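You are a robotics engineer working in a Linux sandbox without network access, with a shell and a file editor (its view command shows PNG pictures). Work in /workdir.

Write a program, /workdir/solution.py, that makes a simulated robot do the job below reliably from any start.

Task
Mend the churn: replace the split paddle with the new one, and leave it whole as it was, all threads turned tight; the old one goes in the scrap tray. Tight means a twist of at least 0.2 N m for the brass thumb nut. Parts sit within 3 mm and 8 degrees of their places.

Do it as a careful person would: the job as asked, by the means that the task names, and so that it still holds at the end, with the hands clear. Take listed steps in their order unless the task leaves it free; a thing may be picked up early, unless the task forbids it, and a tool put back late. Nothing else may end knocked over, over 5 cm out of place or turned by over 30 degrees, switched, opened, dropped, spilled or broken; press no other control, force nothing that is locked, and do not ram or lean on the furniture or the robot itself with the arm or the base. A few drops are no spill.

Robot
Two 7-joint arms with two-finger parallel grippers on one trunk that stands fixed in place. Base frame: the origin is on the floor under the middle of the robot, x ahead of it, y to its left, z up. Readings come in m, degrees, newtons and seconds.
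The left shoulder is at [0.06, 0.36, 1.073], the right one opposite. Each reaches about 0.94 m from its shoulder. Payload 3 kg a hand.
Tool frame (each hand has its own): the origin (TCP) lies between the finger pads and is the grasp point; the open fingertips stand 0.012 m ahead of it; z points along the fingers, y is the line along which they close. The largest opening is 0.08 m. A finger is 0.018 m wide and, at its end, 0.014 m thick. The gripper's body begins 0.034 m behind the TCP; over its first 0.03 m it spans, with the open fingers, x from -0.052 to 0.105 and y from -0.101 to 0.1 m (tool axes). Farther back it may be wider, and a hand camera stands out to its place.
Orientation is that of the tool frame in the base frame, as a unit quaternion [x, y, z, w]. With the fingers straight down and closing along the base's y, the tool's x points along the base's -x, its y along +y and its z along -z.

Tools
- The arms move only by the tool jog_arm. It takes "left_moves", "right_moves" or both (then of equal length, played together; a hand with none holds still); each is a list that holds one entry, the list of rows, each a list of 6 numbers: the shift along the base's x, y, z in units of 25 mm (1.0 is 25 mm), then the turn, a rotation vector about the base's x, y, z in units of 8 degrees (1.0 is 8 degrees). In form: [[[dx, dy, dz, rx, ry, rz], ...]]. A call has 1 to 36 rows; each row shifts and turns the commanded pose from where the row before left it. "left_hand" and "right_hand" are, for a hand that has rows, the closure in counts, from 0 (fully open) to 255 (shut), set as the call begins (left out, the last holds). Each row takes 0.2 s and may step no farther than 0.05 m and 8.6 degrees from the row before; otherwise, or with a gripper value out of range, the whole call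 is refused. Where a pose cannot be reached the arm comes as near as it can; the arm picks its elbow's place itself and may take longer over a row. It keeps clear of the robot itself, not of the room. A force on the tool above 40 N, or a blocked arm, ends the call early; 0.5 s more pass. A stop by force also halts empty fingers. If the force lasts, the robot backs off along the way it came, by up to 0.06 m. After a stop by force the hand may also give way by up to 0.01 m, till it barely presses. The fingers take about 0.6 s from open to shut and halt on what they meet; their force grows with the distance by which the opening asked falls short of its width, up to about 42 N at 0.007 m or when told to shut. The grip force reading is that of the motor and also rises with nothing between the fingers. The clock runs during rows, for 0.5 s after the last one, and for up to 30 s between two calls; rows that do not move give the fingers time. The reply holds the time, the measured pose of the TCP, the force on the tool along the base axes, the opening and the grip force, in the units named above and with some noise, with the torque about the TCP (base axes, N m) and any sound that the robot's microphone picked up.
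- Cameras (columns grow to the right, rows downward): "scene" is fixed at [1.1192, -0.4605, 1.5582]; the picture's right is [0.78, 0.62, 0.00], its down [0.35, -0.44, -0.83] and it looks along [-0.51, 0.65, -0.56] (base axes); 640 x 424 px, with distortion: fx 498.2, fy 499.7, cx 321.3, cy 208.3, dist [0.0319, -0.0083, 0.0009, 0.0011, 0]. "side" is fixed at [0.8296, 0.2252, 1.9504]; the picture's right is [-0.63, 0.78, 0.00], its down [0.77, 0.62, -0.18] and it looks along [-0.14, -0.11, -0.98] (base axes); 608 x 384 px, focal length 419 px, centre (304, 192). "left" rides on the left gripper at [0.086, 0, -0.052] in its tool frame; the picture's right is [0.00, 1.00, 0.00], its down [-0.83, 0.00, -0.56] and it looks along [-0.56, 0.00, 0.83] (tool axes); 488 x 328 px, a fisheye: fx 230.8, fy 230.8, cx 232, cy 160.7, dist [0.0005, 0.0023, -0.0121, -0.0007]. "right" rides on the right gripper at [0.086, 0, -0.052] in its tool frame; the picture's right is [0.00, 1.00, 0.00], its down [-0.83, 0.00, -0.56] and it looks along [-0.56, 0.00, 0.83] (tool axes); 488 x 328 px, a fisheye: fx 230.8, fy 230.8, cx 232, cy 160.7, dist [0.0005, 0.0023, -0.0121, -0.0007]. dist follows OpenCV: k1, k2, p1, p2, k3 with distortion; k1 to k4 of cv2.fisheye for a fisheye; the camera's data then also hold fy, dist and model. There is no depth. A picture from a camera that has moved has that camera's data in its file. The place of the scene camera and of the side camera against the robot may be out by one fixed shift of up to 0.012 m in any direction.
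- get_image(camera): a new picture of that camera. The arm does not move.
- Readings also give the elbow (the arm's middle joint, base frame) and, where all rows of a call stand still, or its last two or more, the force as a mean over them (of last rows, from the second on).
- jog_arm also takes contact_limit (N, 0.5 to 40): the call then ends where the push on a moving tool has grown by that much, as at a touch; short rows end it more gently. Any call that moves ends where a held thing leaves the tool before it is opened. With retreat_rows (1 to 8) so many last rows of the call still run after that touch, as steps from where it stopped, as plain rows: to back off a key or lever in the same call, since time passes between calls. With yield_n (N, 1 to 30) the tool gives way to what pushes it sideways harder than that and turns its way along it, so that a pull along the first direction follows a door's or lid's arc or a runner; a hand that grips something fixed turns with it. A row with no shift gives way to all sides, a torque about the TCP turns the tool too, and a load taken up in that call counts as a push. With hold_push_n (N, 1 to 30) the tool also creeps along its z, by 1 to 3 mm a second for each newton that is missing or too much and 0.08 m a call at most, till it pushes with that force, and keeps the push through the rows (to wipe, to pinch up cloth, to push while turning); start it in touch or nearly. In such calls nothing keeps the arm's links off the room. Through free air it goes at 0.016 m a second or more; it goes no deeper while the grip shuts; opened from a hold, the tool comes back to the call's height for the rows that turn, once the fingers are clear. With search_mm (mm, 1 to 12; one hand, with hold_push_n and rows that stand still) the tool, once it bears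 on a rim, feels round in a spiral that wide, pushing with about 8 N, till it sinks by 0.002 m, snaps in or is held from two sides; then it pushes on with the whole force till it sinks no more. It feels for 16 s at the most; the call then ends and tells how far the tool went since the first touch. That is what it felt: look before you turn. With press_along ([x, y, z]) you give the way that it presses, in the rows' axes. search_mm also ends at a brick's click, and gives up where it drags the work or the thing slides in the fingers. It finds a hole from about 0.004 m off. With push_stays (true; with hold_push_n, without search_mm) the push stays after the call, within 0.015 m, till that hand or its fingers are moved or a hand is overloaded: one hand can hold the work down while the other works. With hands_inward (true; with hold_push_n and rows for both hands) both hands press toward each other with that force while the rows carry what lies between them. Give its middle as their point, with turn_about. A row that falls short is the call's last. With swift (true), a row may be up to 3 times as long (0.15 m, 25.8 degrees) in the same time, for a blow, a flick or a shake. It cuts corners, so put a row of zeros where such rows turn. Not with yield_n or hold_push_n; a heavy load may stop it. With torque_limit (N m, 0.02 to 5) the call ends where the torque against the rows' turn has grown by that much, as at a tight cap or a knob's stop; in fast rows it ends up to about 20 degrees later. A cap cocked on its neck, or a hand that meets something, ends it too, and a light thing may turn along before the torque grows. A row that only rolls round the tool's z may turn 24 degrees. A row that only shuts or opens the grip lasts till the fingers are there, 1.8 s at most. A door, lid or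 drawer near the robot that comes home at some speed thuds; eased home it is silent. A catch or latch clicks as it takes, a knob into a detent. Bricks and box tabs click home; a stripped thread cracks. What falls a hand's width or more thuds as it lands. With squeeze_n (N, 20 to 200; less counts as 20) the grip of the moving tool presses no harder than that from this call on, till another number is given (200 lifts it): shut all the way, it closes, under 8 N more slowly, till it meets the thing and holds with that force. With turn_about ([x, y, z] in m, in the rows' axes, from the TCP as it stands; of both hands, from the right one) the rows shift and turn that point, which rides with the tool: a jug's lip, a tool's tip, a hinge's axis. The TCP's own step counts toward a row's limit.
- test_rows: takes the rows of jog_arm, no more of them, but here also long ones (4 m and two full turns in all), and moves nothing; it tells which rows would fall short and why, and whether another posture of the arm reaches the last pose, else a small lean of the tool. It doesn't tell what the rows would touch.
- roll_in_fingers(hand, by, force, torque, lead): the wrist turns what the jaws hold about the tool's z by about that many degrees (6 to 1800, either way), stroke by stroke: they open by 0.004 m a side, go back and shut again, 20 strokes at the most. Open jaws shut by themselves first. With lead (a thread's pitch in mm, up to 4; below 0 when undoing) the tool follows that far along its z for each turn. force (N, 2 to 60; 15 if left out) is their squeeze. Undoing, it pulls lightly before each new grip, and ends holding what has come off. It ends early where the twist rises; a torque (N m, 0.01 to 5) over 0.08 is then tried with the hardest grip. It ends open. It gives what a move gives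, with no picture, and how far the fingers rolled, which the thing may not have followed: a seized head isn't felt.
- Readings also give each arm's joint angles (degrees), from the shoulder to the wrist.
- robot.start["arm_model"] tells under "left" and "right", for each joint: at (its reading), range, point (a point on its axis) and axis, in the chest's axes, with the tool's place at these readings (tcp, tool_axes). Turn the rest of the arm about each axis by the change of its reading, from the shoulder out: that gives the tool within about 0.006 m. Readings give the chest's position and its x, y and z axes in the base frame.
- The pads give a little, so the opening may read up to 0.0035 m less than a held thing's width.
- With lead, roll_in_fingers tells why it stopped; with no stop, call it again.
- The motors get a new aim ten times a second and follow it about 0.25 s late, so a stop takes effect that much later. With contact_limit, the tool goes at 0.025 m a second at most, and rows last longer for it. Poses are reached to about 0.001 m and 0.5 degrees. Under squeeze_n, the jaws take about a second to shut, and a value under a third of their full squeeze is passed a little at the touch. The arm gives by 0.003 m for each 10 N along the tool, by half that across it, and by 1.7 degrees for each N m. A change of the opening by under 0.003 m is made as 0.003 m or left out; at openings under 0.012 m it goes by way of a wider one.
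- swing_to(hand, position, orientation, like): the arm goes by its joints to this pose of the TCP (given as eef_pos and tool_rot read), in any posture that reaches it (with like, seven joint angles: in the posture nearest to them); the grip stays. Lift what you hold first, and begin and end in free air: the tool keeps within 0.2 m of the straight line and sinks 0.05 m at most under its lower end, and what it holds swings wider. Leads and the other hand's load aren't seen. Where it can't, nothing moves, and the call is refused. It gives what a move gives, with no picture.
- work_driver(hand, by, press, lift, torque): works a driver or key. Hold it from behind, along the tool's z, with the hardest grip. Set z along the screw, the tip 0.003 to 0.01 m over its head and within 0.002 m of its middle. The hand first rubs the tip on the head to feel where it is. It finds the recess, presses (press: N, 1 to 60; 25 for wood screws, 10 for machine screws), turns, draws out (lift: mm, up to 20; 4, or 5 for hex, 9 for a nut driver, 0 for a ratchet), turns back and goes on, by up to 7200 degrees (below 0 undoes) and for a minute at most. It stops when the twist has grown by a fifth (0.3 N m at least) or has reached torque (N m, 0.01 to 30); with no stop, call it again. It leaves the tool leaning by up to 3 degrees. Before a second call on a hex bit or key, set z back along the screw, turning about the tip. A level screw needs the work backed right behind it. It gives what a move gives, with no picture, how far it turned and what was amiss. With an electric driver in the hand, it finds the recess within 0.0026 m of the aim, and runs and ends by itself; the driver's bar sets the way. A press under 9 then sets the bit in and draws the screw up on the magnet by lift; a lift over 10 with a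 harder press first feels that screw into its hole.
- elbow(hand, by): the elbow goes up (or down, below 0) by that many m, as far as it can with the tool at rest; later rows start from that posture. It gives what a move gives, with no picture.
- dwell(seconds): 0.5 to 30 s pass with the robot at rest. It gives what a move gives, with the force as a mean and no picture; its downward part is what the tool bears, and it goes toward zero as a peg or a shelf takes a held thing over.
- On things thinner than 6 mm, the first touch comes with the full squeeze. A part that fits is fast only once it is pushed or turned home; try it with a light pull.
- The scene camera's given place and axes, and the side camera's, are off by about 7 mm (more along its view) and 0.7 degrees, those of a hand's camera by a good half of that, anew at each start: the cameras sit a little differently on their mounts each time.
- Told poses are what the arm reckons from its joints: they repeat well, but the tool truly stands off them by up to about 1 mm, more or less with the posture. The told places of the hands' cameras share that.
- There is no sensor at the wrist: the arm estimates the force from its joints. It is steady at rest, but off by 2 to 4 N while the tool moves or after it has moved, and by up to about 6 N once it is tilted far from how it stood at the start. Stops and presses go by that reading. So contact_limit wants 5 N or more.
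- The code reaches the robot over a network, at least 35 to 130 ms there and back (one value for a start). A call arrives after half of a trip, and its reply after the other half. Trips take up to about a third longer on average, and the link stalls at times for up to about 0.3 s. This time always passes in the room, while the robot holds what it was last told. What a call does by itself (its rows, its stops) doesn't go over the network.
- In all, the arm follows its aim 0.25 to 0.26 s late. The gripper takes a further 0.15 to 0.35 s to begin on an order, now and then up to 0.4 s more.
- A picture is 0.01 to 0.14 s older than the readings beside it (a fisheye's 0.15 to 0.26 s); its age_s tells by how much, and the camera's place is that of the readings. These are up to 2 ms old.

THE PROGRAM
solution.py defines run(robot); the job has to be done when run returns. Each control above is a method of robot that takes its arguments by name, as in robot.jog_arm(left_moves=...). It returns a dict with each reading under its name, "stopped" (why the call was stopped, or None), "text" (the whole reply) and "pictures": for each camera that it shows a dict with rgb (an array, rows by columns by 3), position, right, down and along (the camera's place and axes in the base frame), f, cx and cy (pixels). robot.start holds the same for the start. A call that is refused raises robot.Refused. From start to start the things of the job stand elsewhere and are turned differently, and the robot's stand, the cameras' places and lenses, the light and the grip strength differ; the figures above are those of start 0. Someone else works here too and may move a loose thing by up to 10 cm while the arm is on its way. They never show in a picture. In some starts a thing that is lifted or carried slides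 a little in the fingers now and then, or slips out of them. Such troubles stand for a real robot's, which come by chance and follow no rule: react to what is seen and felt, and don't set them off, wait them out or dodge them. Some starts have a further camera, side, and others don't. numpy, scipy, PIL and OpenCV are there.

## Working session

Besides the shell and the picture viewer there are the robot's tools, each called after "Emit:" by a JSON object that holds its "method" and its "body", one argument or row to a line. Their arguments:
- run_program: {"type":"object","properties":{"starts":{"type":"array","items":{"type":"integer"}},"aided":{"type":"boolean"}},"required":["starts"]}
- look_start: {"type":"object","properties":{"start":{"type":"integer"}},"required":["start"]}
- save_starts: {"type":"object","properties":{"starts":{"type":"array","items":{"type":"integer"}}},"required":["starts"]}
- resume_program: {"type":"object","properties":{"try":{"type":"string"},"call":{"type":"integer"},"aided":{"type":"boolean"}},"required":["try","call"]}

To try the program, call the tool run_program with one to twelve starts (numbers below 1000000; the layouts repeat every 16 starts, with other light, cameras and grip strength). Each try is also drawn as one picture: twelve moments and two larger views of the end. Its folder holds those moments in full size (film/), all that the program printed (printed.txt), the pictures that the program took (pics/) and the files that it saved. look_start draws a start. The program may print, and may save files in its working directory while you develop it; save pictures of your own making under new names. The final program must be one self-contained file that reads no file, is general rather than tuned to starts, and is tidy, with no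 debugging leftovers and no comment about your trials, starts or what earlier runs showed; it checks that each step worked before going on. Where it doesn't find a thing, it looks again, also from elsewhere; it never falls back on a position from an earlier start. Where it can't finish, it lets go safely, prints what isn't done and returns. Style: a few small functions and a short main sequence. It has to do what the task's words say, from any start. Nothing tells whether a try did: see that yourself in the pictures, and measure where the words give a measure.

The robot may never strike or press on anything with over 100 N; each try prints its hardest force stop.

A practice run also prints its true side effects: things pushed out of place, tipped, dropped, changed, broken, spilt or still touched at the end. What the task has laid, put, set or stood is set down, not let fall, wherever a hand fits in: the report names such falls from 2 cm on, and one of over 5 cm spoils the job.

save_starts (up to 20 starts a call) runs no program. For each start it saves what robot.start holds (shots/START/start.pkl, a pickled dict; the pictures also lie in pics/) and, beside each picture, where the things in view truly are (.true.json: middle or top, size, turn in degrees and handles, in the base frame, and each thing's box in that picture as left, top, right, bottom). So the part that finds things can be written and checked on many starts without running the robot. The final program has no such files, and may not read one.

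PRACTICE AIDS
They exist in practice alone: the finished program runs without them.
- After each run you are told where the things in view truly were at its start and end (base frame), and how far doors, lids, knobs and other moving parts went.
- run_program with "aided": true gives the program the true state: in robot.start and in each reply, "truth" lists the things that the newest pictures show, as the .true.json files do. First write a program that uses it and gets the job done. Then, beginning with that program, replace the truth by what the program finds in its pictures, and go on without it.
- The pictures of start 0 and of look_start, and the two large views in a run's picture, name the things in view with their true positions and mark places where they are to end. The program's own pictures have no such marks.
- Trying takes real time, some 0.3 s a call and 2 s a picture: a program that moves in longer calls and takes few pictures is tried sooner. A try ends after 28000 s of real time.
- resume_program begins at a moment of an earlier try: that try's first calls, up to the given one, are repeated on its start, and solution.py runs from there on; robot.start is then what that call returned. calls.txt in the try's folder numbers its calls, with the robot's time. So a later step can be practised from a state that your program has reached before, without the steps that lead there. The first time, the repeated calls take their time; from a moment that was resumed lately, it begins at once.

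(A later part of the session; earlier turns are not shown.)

Emit:
{"method": "run_program", "body": {
  "starts": [20,22,24,31,16,17,18,19,21,23,25,26],
  "aided": true
}}

```text
start 20: the program ran to its end; ended at 196 s after 107 calls; force stops 0; side effects: dasher new on the floor; picture: runs/016_start20/film.png
truly, at the start (base frame, m): new paddle middle [0.802, -0.18, 0.882], turned 114.0 degrees; brass thumb nut middle [0.68, 0.05, 1.017], turned -90.0 degrees; split paddle middle [0.68, 0.05, 0.986], turned -90.0 degrees; scrap tray top [0.697, 0.249, 0.864], turned -93.0 degrees; scrap tray middle [0.697, 0.249, 0.871], turned -93.0 degrees
truly, at the end (base frame, m): new paddle middle [0.384, 0.33, 0.022], turned -84.0 degrees; brass thumb nut middle [0.697, 0.409, 0.869], turned 28.0 degrees; split paddle middle [0.697, 0.248, 0.886], turned -93.0 degrees; scrap tray top [0.697, 0.249, 0.864], turned -93.0 degrees
truly, parts that move: ripening tomato tray slides from 0 (shut) to 270 (open) mm: 0 at the start, 0 to 0 on the way, 0 at the end; keeper tray slides from 0 (shut) to 270 (open) mm: 0.1 at the start, 0.1 to 0.1 on the way, 0.1 at the end; pippin tray slides from 0 (shut) to 270 (open) mm: 0 at the start, 0 to 0 on the way, 0 at the end; pearmain tray slides from 0 (shut) to 270 (open) mm: 0 at the start, 0 to 0 on the way, 0 at the end; winter lemon tray slides from 0 (shut) to 270 (open) mm: 0 at the start, 0 to 0 on the way, 0 at the end; early quince tray slides from 0 (shut) to 270 (open) mm: 0 at the start, 0 to 0 on the way, 0 at the end
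#88 the new paddle slipped out of the fingers; looking for it
#104 Stopped: the new paddle is nowhere to be seen. Not done: fit new paddle, seat nut, tighten nut
robot time 196.2

start 22: the program ran to its end; ended at 283 s after 161 calls; force stops 0; side effects: none; picture: runs/016_start22/film.png
truly, at the start (base frame, m): new paddle middle [0.747, -0.127, 0.882], turned -144.0 degrees; brass thumb nut middle [0.68, 0.15, 1.017], turned -90.0 degrees; split paddle middle [0.68, 0.15, 0.986], turned -90.0 degrees; scrap tray top [0.753, 0.389, 0.864], turned -99.0 degrees; scrap tray middle [0.753, 0.389, 0.871], turned -99.0 degrees
truly, at the end (base frame, m): new paddle middle [0.68, 0.15, 0.986], turned -90.0 degrees; brass thumb nut middle [0.68, 0.15, 1.017], turned 3.0 degrees; split paddle middle [0.755, 0.388, 0.886], turned -99.0 degrees; scrap tray top [0.753, 0.389, 0.864], turned -99.0 degrees
truly, parts that move: ripening tomato tray slides from 0 (shut) to 270 (open) mm: 0 at the start, 0 to 0 on the way, 0 at the end; keeper tray slides from 0 (shut) to 270 (open) mm: 0.1 at the start, 0.1 to 0.1 on the way, 0.1 at the end; winter lemon tray slides from 0 (shut) to 270 (open) mm: 0 at the start, 0 to 0 on the way, 0 at the end; early quince tray slides from 0 (shut) to 270 (open) mm: 0 at the start, 0 to 0 on the way, 0 at the end; pippin tray slides from 0 (shut) to 270 (open) mm: 0 at the start, 0 to 0 on the way, 0 at the end; pearmain tray slides from 0 (shut) to 270 (open) mm: 0 at the start, 0 to 0 on the way, 0 at the end
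#158 The thumb nut is home and stands a twist of 0.33 N m.
#158 The churn is mended.
robot time 283.2

start 24: the program ran to its end; ended at 334 s after 187 calls; force stops 0; side effects: none; picture: runs/016_start24/film.png
truly, at the start (base frame, m): new paddle middle [0.775, 0.135, 0.882], turned -154.0 degrees; brass thumb nut middle [0.63, 0.2, 1.017], turned -90.0 degrees; split paddle middle [0.63, 0.2, 0.986], turned -90.0 degrees; scrap tray top [0.65, 0.384, 0.864], turned -80.0 degrees
truly, at the end (base frame, m): new paddle middle [0.63, 0.2, 0.986], turned 0.0 degrees; brass thumb nut middle [0.63, 0.2, 1.017], turned 5.0 degrees; split paddle middle [0.648, 0.384, 0.886], turned -80.0 degrees; scrap tray top [0.65, 0.384, 0.864], turned -80.0 degrees; scrap tray middle [0.65, 0.384, 0.871], turned -80.0 degrees
truly, parts that move: keeper tray slides from 0 (shut) to 270 (open) mm: 0.1 at the start, 0.1 to 0.1 on the way, 0.1 at the end; ripening tomato tray slides from 0 (shut) to 270 (open) mm: 0 at the start, 0 to 0 on the way, 0 at the end; winter lemon tray slides from 0 (shut) to 270 (open) mm: 0 at the start, 0 to 0 on the way, 0 at the end; early quince tray slides from 0 (shut) to 270 (open) mm: 0 at the start, 0 to 0 on the way, 0 at the end; pippin tray slides from 0 (shut) to 270 (open) mm: 0 at the start, 0 to 0 on the way, 0 at the end; pearmain tray slides from 0 (shut) to 270 (open) mm: 0 at the start, 0 to 0 on the way, 0 at the end; produce scale pan slides from -1 (shut) to 14 (open) mm: 0 at the start, 0 to 0 on the way, 0 at the end
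#86 the new paddle slipped out of the fingers; looking for it
#184 The thumb nut is home and stands a twist of 0.39 N m.
#184 The churn is mended.
robot time 333.6

start 31: the program ran to its end; ended at 301 s after 178 calls; force stops 0; side effects: none; picture: runs/016_start31/film.png
truly, at the start (base frame, m): new paddle middle [0.735, -0.247, 0.882], turned -126.0 degrees; brass thumb nut middle [0.68, 0.05, 1.017], turned -90.0 degrees; split paddle middle [0.68, 0.05, 0.986], turned -90.0 degrees; scrap tray top [0.689, 0.312, 0.864], turned -91.0 degrees; scrap tray middle [0.689, 0.312, 0.871], turned -91.0 degrees
truly, at the end (base frame, m): new paddle middle [0.68, 0.05, 0.986], turned -91.0 degrees; brass thumb nut middle [0.68, 0.05, 1.017], turned -9.0 degrees; split paddle middle [0.689, 0.311, 0.886], turned -90.0 degrees; scrap tray top [0.689, 0.312, 0.864], turned -91.0 degrees
truly, parts that move: ripening tomato tray slides from 0 (shut) to 270 (open) mm: 0 at the start, 0 to 0 on the way, 0 at the end; keeper tray slides from 0 (shut) to 270 (open) mm: 0.1 at the start, 0.1 to 0.1 on the way, 0.1 at the end; winter lemon tray slides from 0 (shut) to 270 (open) mm: 0 at the start, 0 to 0 on the way, 0 at the end; early quince tray slides from 0 (shut) to 270 (open) mm: 0 at the start, 0 to 0 on the way, 0 at the end; pippin tray slides from 0 (shut) to 270 (open) mm: 0 at the start, 0 to 0 on the way, 0 at the end; pearmain tray slides from 0 (shut) to 270 (open) mm: 0 at the start, 0 to 0 on the way, 0 at the end
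#175 The thumb nut is home and stands a twist of 0.34 N m.
#175 The churn is mended.
robot time 300.9

start 16: the program ran to its end; ended at 314 s after 187 calls; force stops 0; side effects: none; picture: runs/016_start16/film.png
truly, at the start (base frame, m): new paddle middle [0.77, -0.102, 0.882], turned -137.0 degrees; brass thumb nut middle [0.73, 0.05, 1.017], turned -90.0 degrees; split paddle middle [0.73, 0.05, 0.986], turned -90.0 degrees; scrap tray top [0.826, 0.339, 0.864], turned -118.0 degrees; scrap tray middle [0.826, 0.339, 0.871], turned -118.0 degrees
truly, at the end (base frame, m): new paddle middle [0.73, 0.05, 0.986], turned -90.0 degrees; brass thumb nut middle [0.73, 0.05, 1.017], turned 18.0 degrees; split paddle middle [0.83, 0.339, 0.886], turned -89.0 degrees; scrap tray top [0.826, 0.339, 0.864], turned -118.0 degrees
truly, parts that move: ripening tomato tray slides from 0 (shut) to 270 (open) mm: 0 at the start, 0 to 0 on the way, 0 at the end; keeper tray slides from 0 (shut) to 270 (open) mm: 0.1 at the start, 0.1 to 0.1 on the way, 0.1 at the end; pippin tray slides from 0 (shut) to 270 (open) mm: 0 at the start, 0 to 0 on the way, 0 at the end; pearmain tray slides from 0 (shut) to 270 (open) mm: 0 at the start, 0 to 0 on the way, 0 at the end; winter lemon tray slides from 0 (shut) to 270 (open) mm: 0 at the start, 0 to 0 on the way, 0 at the end; early quince tray slides from 0 (shut) to 270 (open) mm: 0 at the start, 0 to 0 on the way, 0 at the end
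#184 The thumb nut is home and stands a twist of 0.50 N m.
#184 The churn is mended.
robot time 313.5

start 17: the program ran to its end; ended at 308 s after 170 calls; force stops 0; side effects: none; picture: runs/016_start17/film.png
truly, at the start (base frame, m): new paddle middle [0.755, 0.025, 0.882], turned -69.0 degrees; brass thumb nut middle [0.73, 0.15, 1.017], turned -90.0 degrees; split paddle middle [0.73, 0.15, 0.986], turned -90.0 degrees; scrap tray top [0.784, 0.35, 0.864], turned -79.0 degrees
truly, at the end (base frame, m): new paddle middle [0.73, 0.15, 0.986], turned 180.0 degrees; brass thumb nut middle [0.73, 0.15, 1.017], turned 1.0 degrees; split paddle middle [0.785, 0.349, 0.886], turned -79.0 degrees; scrap tray top [0.784, 0.35, 0.864], turned -79.0 degrees
truly, parts that move: ripening tomato tray slides from 0 (shut) to 270 (open) mm: 0 at the start, 0 to 0 on the way, 0 at the end; keeper tray slides from 0 (shut) to 270 (open) mm: 0.1 at the start, 0.1 to 0.1 on the way, 0.1 at the end; pippin tray slides from 0 (shut) to 270 (open) mm: 0 at the start, 0 to 0 on the way, 0 at the end; pearmain tray slides from 0 (shut) to 270 (open) mm: 0 at the start, 0 to 0 on the way, 0 at the end; winter lemon tray slides from 0 (shut) to 270 (open) mm: 0 at the start, 0 to 0 on the way, 0 at the end; early quince tray slides from 0 (shut) to 270 (open) mm: 0 at the start, 0 to 0 on the way, 0 at the end
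#167 The thumb nut is home and stands a twist of 0.32 N m.
#167 The churn is mended.
robot time 307.7

start 18: the program ran to its end; ended at 297 s after 170 calls; force stops 0; side effects: none; picture: runs/016_start18/film.png
truly, at the start (base frame, m): new paddle middle [0.733, -0.116, 0.882], turned -20.0 degrees; brass thumb nut middle [0.68, 0.05, 1.017], turned -90.0 degrees; split paddle middle [0.68, 0.05, 0.986], turned -90.0 degrees; scrap tray top [0.814, 0.224, 0.864], turned -108.0 degrees; scrap tray middle [0.814, 0.224, 0.871], turned -108.0 degrees
truly, at the end (base frame, m): new paddle middle [0.68, 0.05, 0.986], turned -91.0 degrees; brass thumb nut middle [0.68, 0.05, 1.017], turned 22.0 degrees; split paddle middle [0.815, 0.225, 0.886], turned -77.0 degrees; scrap tray top [0.814, 0.224, 0.864], turned -108.0 degrees
truly, parts that move: ripening tomato tray slides from 0 (shut) to 270 (open) mm: 0 at the start, 0 to 0 on the way, 0 at the end; keeper tray slides from 0 (shut) to 270 (open) mm: 0.1 at the start, 0.1 to 0.1 on the way, 0.1 at the end; pippin tray slides from 0 (shut) to 270 (open) mm: 0 at the start, 0 to 0 on the way, 0 at the end; pearmain tray slides from 0 (shut) to 270 (open) mm: 0 at the start, 0 to 0 on the way, 0 at the end; produce scale pan slides from -1 (shut) to 14 (open) mm: 0 at the start, 0 to 0 on the way, 0 at the end; winter lemon tray slides from 0 (shut) to 270 (open) mm: 0 at the start, 0 to 0 on the way, 0 at the end; early quince tray slides from 0 (shut) to 270 (open) mm: 0 at the start, 0 to 0 on the way, 0 at the end
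#167 The thumb nut is home and stands a twist of 0.33 N m.
#167 The churn is mended.
robot time 296.7

start 19: the program ran to its end; ended at 286 s after 163 calls; force stops 0; side effects: none; picture: runs/016_start19/film.png
truly, at the start (base frame, m): new paddle middle [0.813, 0.051, 0.882], turned 109.0 degrees; brass thumb nut middle [0.68, 0.15, 1.017], turned -90.0 degrees; split paddle middle [0.68, 0.15, 0.986], turned -90.0 degrees; scrap tray top [0.761, 0.354, 0.864], turned -58.0 degrees; scrap tray middle [0.761, 0.354, 0.871], turned -58.0 degrees
truly, at the end (base frame, m): new paddle middle [0.68, 0.15, 0.986], turned 180.0 degrees; brass thumb nut middle [0.68, 0.15, 1.017], turned 1.0 degrees; split paddle middle [0.763, 0.354, 0.886], turned -88.0 degrees; scrap tray top [0.761, 0.354, 0.864], turned -58.0 degrees
truly, parts that move: ripening tomato tray slides from 0 (shut) to 270 (open) mm: 0 at the start, 0 to 0 on the way, 0 at the end; keeper tray slides from 0 (shut) to 270 (open) mm: 0.1 at the start, 0.1 to 0.1 on the way, 0.1 at the end; pippin tray slides from 0 (shut) to 270 (open) mm: 0 at the start, 0 to 0 on the way, 0 at the end; pearmain tray slides from 0 (shut) to 270 (open) mm: 0 at the start, 0 to 0 on the way, 0 at the end; winter lemon tray slides from 0 (shut) to 270 (open) mm: 0 at the start, 0 to 0 on the way, 0 at the end; produce scale pan slides from -1 (shut) to 14 (open) mm: 0 at the start, 0 to 0 on the way, 0 at the end; early quince tray slides from 0 (shut) to 270 (open) mm: 0 at the start, 0 to 0 on the way, 0 at the end
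#160 The thumb nut is home and stands a twist of 0.47 N m.
#160 The churn is mended.
robot time 285.5

start 21: the program ran to its end; ended at 257 s after 129 calls; force stops 0; side effects: none; picture: runs/016_start21/film.png
truly, at the start (base frame, m): new paddle middle [0.67, -0.081, 0.882], turned 50.0 degrees; brass thumb nut middle [0.68, 0.05, 1.017], turned -90.0 degrees; split paddle middle [0.68, 0.05, 0.986], turned -90.0 degrees; scrap tray top [0.761, 0.342, 0.864], turned -101.0 degrees; scrap tray middle [0.761, 0.342, 0.871], turned -101.0 degrees
truly, at the end (base frame, m): new paddle middle [0.67, -0.081, 0.882], turned 50.0 degrees; brass thumb nut middle [0.659, 0.207, 0.869], turned -4.0 degrees; split paddle middle [0.68, 0.05, 0.986], turned -90.0 degrees; scrap tray top [0.761, 0.342, 0.864], turned -101.0 degrees
truly, parts that move: ripening tomato tray slides from 0 (shut) to 270 (open) mm: 0 at the start, 0 to 0 on the way, 0 at the end; keeper tray slides from 0 (shut) to 270 (open) mm: 0.1 at the start, 0.1 to 0.1 on the way, 0.1 at the end; pippin tray slides from 0 (shut) to 270 (open) mm: 0 at the start, 0 to 0 on the way, 0 at the end; pearmain tray slides from 0 (shut) to 270 (open) mm: 0 at the start, 0 to 0 on the way, 0 at the end; produce scale pan slides from -1 (shut) to 14 (open) mm: 0 at the start, 0 to 0 on the way, 0 at the end; winter lemon tray slides from 0 (shut) to 270 (open) mm: 0 at the start, 0 to 0 on the way, 0 at the end; early quince tray slides from 0 (shut) to 270 (open) mm: 0 at the start, 0 to 0 on the way, 0 at the end
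#71 the split paddle slipped out of the fingers; looking for it
#126 Stopped: the left arm does not get to its place. Not done: scrap old paddle, fit new paddle, seat nut, tighten nut
robot time 257.2

start 23: the program ran to its end; ended at 300 s after 174 calls; force stops 0; side effects: none; picture: runs/016_start23/film.png
truly, at the start (base frame, m): new paddle middle [0.762, -0.095, 0.882], turned 129.0 degrees; brass thumb nut middle [0.68, 0.1, 1.017], turned -90.0 degrees; split paddle middle [0.68, 0.1, 0.986], turned -90.0 degrees; scrap tray top [0.788, 0.341, 0.864], turned -51.0 degrees
truly, at the end (base frame, m): new paddle middle [0.68, 0.1, 0.986], turned 90.0 degrees; brass thumb nut middle [0.68, 0.1, 1.017], turned 17.0 degrees; split paddle middle [0.791, 0.34, 0.886], turned -81.0 degrees; scrap tray top [0.788, 0.341, 0.864], turned -51.0 degrees
truly, parts that move: ripening tomato tray slides from 0 (shut) to 270 (open) mm: 0 at the start, 0 to 0 on the way, 0 at the end; keeper tray slides from 0 (shut) to 270 (open) mm: 0.1 at the start, 0.1 to 0.1 on the way, 0.1 at the end; pippin tray slides from 0 (shut) to 270 (open) mm: 0 at the start, 0 to 0 on the way, 0 at the end; pearmain tray slides from 0 (shut) to 270 (open) mm: 0 at the start, 0 to 0 on the way, 0 at the end; winter lemon tray slides from 0 (shut) to 270 (open) mm: 0 at the start, 0 to 0 on the way, 0 at the end; early quince tray slides from 0 (shut) to 270 (open) mm: 0 at the start, 0 to 0 on the way, 0 at the end
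#171 The thumb nut is home and stands a twist of 0.41 N m.
#171 The churn is mended.
robot time 299.9

start 25: the program ran to its end; ended at 326 s after 172 calls; force stops 0; side effects: none; picture: runs/016_start25/film.png
truly, at the start (base frame, m): new paddle middle [0.851, -0.03, 0.882], turned -10.0 degrees; brass thumb nut middle [0.68, 0.05, 1.017], turned -90.0 degrees; split paddle middle [0.68, 0.05, 0.986], turned -90.0 degrees; scrap tray top [0.746, 0.23, 0.864], turned -96.0 degrees; scrap tray middle [0.746, 0.23, 0.871], turned -96.0 degrees
truly, at the end (base frame, m): new paddle middle [0.68, 0.05, 0.986], turned 0.0 degrees; brass thumb nut middle [0.68, 0.05, 1.017], turned 27.0 degrees; split paddle middle [0.746, 0.231, 0.886], turned -97.0 degrees; scrap tray top [0.746, 0.23, 0.864], turned -96.0 degrees
truly, parts that move: ripening tomato tray slides from 0 (shut) to 270 (open) mm: 0 at the start, 0 to 0 on the way, 0 at the end; keeper tray slides from 0 (shut) to 270 (open) mm: 0.1 at the start, 0.1 to 0.1 on the way, 0.1 at the end; pippin tray slides from 0 (shut) to 270 (open) mm: 0 at the start, 0 to 0 on the way, 0 at the end; pearmain tray slides from 0 (shut) to 270 (open) mm: 0 at the start, 0 to 0 on the way, 0 at the end; winter lemon tray slides from 0 (shut) to 270 (open) mm: 0 at the start, 0 to 0 on the way, 0 at the end; produce scale pan slides from -1 (shut) to 14 (open) mm: 0 at the start, 0 to 0 on the way, 0 at the end; early quince tray slides from 0 (shut) to 270 (open) mm: 0 at the start, 0 to 0 on the way, 0 at the end
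#169 The thumb nut is home and stands a twist of 0.40 N m.
#169 The churn is mended.
robot time 325.5

start 26: the program ran to its end; ended at 185 s after 103 calls; force stops 0; side effects: dasher new on the floor; picture: runs/016_start26/film.png
truly, at the start (base frame, m): new paddle middle [0.711, -0.148, 0.882], turned -116.0 degrees; brass thumb nut middle [0.68, 0.1, 1.017], turned -90.0 degrees; split paddle middle [0.68, 0.1, 0.986], turned -90.0 degrees; scrap tray top [0.822, 0.3, 0.864], turned -72.0 degrees
truly, at the end (base frame, m): new paddle middle [0.132, 0.476, 0.022], turned 58.0 degrees; brass thumb nut middle [0.661, 0.26, 0.869], turned -4.0 degrees; split paddle middle [0.823, 0.3, 0.886], turned -101.0 degrees; scrap tray top [0.822, 0.3, 0.864], turned -72.0 degrees
truly, parts that move: keeper tray slides from 0 (shut) to 270 (open) mm: 0.1 at the start, 0.1 to 0.1 on the way, 0.1 at the end; ripening tomato tray slides from 0 (shut) to 270 (open) mm: 0 at the start, 0 to 0 on the way, 0 at the end; pippin tray slides from 0 (shut) to 270 (open) mm: 0 at the start, 0 to 0 on the way, 0 at the end; pearmain tray slides from 0 (shut) to 270 (open) mm: 0 at the start, 0 to 0 on the way, 0 at the end; produce scale pan slides from -1 (shut) to 14 (open) mm: 0 at the start, 0 to 0 on the way, 0 at the end; winter lemon tray slides from 0 (shut) to 270 (open) mm: 0 at the start, 0 to 0 on the way, 0 at the end; early quince tray slides from 0 (shut) to 270 (open) mm: 0 at the start, 0 to 0 on the way, 0 at the end
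#85 the new paddle slipped out of the fingers; looking for it
#100 Stopped: the new paddle is nowhere to be seen. Not done: fit new paddle, seat nut, tighten nut
robot time 184.8
```

```bash
cd /workdir; for s in 20 26; do echo ==== $s; grep -n -B14 -A6 "slipped" runs/016_start$s/log.txt | cut -c1-330; done
```

```text
==== 20
112-   places {'churn': [680.0, 49.9, 860.6, -0.3, 0.0, 0.0], 'scrap tray': [697.1, 248.8, 859.1, 86.7, 0.0, 0.0], 'split paddle': [697.6, 248.3, 863.7, -3.5, 0.0, 0.0], 'new paddle': [798.1, -182.6, 860.0, 22.7, 0.0, 0.0], 'thumb nut': [697.2, 408.9, 859.9, 0.0, 0.0, 0.0]} mount [4.4, -4.6, -9.7, 0.0, 0.2, -0.7]
113-===== fit_new_paddle
114-#80 t141.7 L jog_ n16 d[-246.6,170.2,304.4,-0.0,-0.3,3.2] {} -> [419.2,420.4,1249.1,-0.1,0.3,0.3] F[1.0,-0.1,-1.4] T[0.0,0.19,0.13] w0.0459 g0.0 q7 -4.8 
115-#81 t146.7 R jog_ n20 d[349.5,225.4,-308.0,0.0,-0.0,22.7] {'right_hand': 108} -> [769.2,-195.1,940.9,22.7,0.0,-0.1] F[-0.3,-0.2,1.0] T[0.1,-0.1,-0.13] w0.0459 g0.1 q7 -10.1 
116-#82 t146.7 R get_ n0 d[0.0,0.0,0.0,0.0,0.0,0.0] {'camera': 'right'} -> [769.2,-195.1,940.9,22.7,0.0,-0.1] F[-0.3,-0.2,1.0] T[0.1,-0.1,-0.13] w0.0459 g0.1 q7 -10.1 
117-      truth {'new paddle': ([0.802, -0.18, 0.882], 114.0, 0), 'thumb nut': ([0.697, 0.409, 0.869], 28.0, 0), 'split paddle': ([0.697, 0.248, 0.886], -93.0, 0), 'scrap tray': ([0.697, 0.249, 0.864], -93.0, None)}
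118-      find_near new paddle: [801.5, -180.5, 859.2, 23.9, 0.0, 0.0] support 0.73 cpu 0.1
119-#83 t147.7 R jog_ n1 d[3.6,1.5,-0.8,-0.0,0.0,1.2] {} -> [772.5,-194.0,940.8,23.7,-0.1,-0.2] F[0.1,-0.9,1.0] T[-0.04,-0.05,-0.29] w0.0459 g0.2 q7 -11.0 
120-#84 t148.5 R jog_ n1 d[0.4,0.7,0.3,0.1,0.1,0.2] {} -> [773.9,-193.2,941.8,24.2,0.3,0.2] F[-0.7,0.0,0.2] T[-0.34,-0.06,-0.26] w0.0459 g0.0 q7 -11.5 
121-#85 t151.3 R jog_ n11 d[0.0,0.0,-50.6,0.0,0.0,0.0] {'contact_limit': 8} -> [773.6,-193.2,890.5,24.2,0.3,0.2] F[-0.7,-0.5,1.2] T[-0.11,-0.07,-0.11] w0.0459 g0.1 q7 -11.5 
122-#86 t152.9 R jog_ n1 d[0.0,0.0,0.0,0.0,0.0,0.0] {'right_hand': 255} -> [773.7,-193.2,890.6,24.2,0.3,0.1] F[-0.7,-0.3,1.2] T[-0.15,-0.08,-0.11] w0.0059 g43.2 q7 -11.5 
123-#87 t155.6 R jog_ n11 d[0.0,0.0,50.0,0.0,0.0,0.0] {'contact_limit': 15} -> [773.3,-193.5,940.1,24.2,0.4,0.2] F[-0.4,-0.1,-1.8] T[-0.03,-0.37,-0.4] w0.0059 g43.1 q7 -11.4 
124-#88 t158.0 R jog_ n14 d[-124.6,242.3,125.7,-0.2,-0.1,-24.3] {} -> [729.5,-107.7,1079.5,15.6,-0.2,-0.1] F[-0.3,-0.5,0.2] T[-0.12,-0.11,0.06] w0.0 g33.0 q7 5.1 STOP stopped in row 7 (right hand): the held thing left the tool; the commanded pose is now the measured one
125-      | heard: thud, thud
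126:>>> the new paddle slipped out of the fingers; looking for it
127-#89 t159.4 R jog_ n1 d[0.0,0.0,0.0,0.0,0.0,0.0] {'right_hand': 0} -> [729.4,-107.7,1079.5,15.6,-0.2,-0.0] F[-0.5,-0.5,0.2] T[-0.13,-0.14,0.07] w0.08 g0.0 q7 5.1 
128-#90 t159.4 R get_ n0 d[0.0,0.0,0.0,0.0,0.0,0.0] {'camera': 'right'} -> [729.4,-107.7,1079.5,15.6,-0.2,-0.0] F[-0.5,-0.5,0.2] T[-0.13,-0.14,0.07] w0.08 g0.0 q7 5.1 
129-      truth {'new paddle': ([0.384, 0.33, 0.022], -84.0, 180), 'thumb nut': ([0.697, 0.409, 0.869], 28.0, 0), 'split paddle': ([0.697, 0.248, 0.886], -93.0, 0), 'scrap tray': ([0.697, 0.249, 0.871], -93.0, 0)}
130-      find new paddle: [986.6, 439.2, 860.0, 29.1, 0.0, 0.0] support 0.27 cpu 0.6
131-#91 t164.1 R jog_ n17 d[-309.5,-312.3,170.5,0.1,0.2,-15.6] {} -> [419.6,-419.6,1249.1,-0.1,0.2,0.2] F[0.2,-1.0,0.6] T[0.06,-0.05,-0.23] w0.08 g0.0 q7 -2.6 
132-#92 t167.5 L jog_ n12 d[100.0,-270.0,-30.0,0.0,0.0,0.0] {'left_hand': 0} -> [518.9,149.6,1219.7,-0.1,0.3,0.3] F[2.1,-0.2,-2.4] T[-0.14,0.27,0.03] w0.08 g0.1 q7 22.8 
==== 26
107-      truth {'new paddle': ([0.711, -0.148, 0.882], -116.0, 0), 'thumb nut': ([0.661, 0.26, 0.869], -4.0, 0), 'split paddle': ([0.823, 0.3, 0.886], -101.0, 0), 'scrap tray': ([0.822, 0.3, 0.871], -72.0, 0)}
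108-      find_near split paddle: [823.4, 299.9, 862.8, -11.2, 0.0, 0.0] support 0.75 cpu 0.1
109-   places {'churn': [680.1, 100.2, 860.3, 0.1, 0.0, 0.0], 'scrap tray': [824.6, 300.1, 857.3, 108.5, 0.0, 0.0], 'split paddle': [823.4, 299.9, 862.8, -11.2, 0.0, 0.0], 'new paddle': [713.1, -148.4, 859.6, 63.5, 0.0, 0.0], 'thumb nut': [661.1, 259.6, 859.6, -30.0, 0.0, 0.0]} mount [-3.4, -5.3, -4.5, -0.2, -0.1, -0.0]
110-===== fit_new_paddle
111-#79 t140.8 L jog_ n23 d[-108.5,-440.0,-3.7,-2.4,-7.3,-15.3] {'left_hand': 108} -> [685.2,-134.4,941.3,-26.9,-7.1,0.2] F[-1.2,0.0,-1.5] T[0.03,-0.1,0.06] w0.046 g0.0 q7 15.7 
112-#80 t140.8 L get_ n0 d[0.0,0.0,0.0,0.0,0.0,0.0] {'camera': 'left'} -> [685.2,-134.4,941.3,-26.9,-7.1,0.2] F[-1.2,0.0,-1.5] T[0.03,-0.1,0.06] w0.046 g0.0 q7 15.7 
113-      truth {'new paddle': ([0.711, -0.148, 0.882], -116.0, 0), 'thumb nut': ([0.661, 0.26, 0.869], -4.0, 0), 'split paddle': ([0.823, 0.3, 0.886], -101.0, 0), 'scrap tray': ([0.822, 0.3, 0.864], -72.0, None)}
114-      find_near new paddle: [711.1, -147.6, 858.7, 63.9, 0.0, 0.0] support 0.80 cpu 0.1
115-#81 t141.8 L jog_ n1 d[-2.1,0.6,-0.9,0.0,0.0,0.5] {} -> [683.0,-133.7,940.5,-26.3,-7.3,0.2] F[-1.2,-1.2,-0.5] T[0.18,-0.11,0.04] w0.046 g0.0 q7 16.3 
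116-#82 t144.4 L jog_ n10 d[0.0,0.0,-49.8,-0.0,0.0,-0.0] {'contact_limit': 8} -> [683.0,-134.0,890.9,-26.4,-7.3,0.2] F[-0.2,-0.4,-0.1] T[0.08,0.03,0.2] w0.046 g0.0 q7 16.7 
117-#83 t145.8 L jog_ n1 d[0.0,0.0,0.0,0.0,0.0,0.0] {'left_hand': 255} -> [682.9,-134.1,890.8,-26.4,-7.3,0.2] F[-0.3,-0.3,-0.2] T[0.06,0.03,0.2] w0.006 g39.9 q7 16.7 
118-#84 t148.6 L jog_ n11 d[0.0,0.0,50.0,-0.0,0.0,-0.0] {'contact_limit': 15} -> [683.5,-134.0,940.8,-26.4,-7.3,0.2] F[-0.3,1.3,-2.7] T[-0.07,-0.01,-0.01] w0.006 g39.9 q7 16.3 
119-#85 t150.3 L jog_ n13 d[-34.1,234.1,125.4,0.0,-0.0,26.2] {} -> [680.2,-121.4,1079.7,-25.2,-7.0,-0.2] F[0.3,-0.4,-1.6] T[0.06,0.04,0.08] w0.0 g30.6 q7 15.4 STOP stopped in row 5 (left hand): the held thing left the tool; the commanded pose is now the measured one
120-      | heard: thud
121:>>> the new paddle slipped out of the fingers; looking for it
122-#86 t152.1 L jog_ n1 d[0.0,0.0,0.0,0.0,0.0,0.0] {'left_hand': 0} -> [680.1,-121.5,1079.3,-25.2,-6.9,-0.2] F[0.2,-1.3,-1.3] T[0.13,0.0,0.11] w0.0798 g0.0 q7 15.4 
123-      | heard: thud, thud
124-#87 t152.1 L get_ n0 d[0.0,0.0,0.0,0.0,0.0,0.0] {'camera': 'left'} -> [680.1,-121.5,1079.3,-25.2,-6.9,-0.2] F[0.2,-1.3,-1.3] T[0.13,0.0,0.11] w0.0798 g0.0 q7 15.4 
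125-      truth {'new paddle': ([0.132, 0.476, 0.022], 58.0, 180), 'thumb nut': ([0.661, 0.26, 0.869], -4.0, 0), 'split paddle': ([0.823, 0.3, 0.886], -101.0, 0), 'scrap tray': ([0.822, 0.3, 0.864], -72.0, None)}
126-      find new paddle: [805.6, 183.3, 859.5, 11.9, 0.0, 0.0] support 0.28 cpu 0.8
127-#88 t156.2 L jog_ n13 d[-160.2,271.4,140.3,1.7,6.7,25.2] {'left_hand': 0} -> [520.4,149.9,1220.3,-0.1,0.1,0.1] F[-1.1,0.7,-0.4] T[-0.16,-0.03,-0.01] w0.0798 g0.0 q7 24.1 
```

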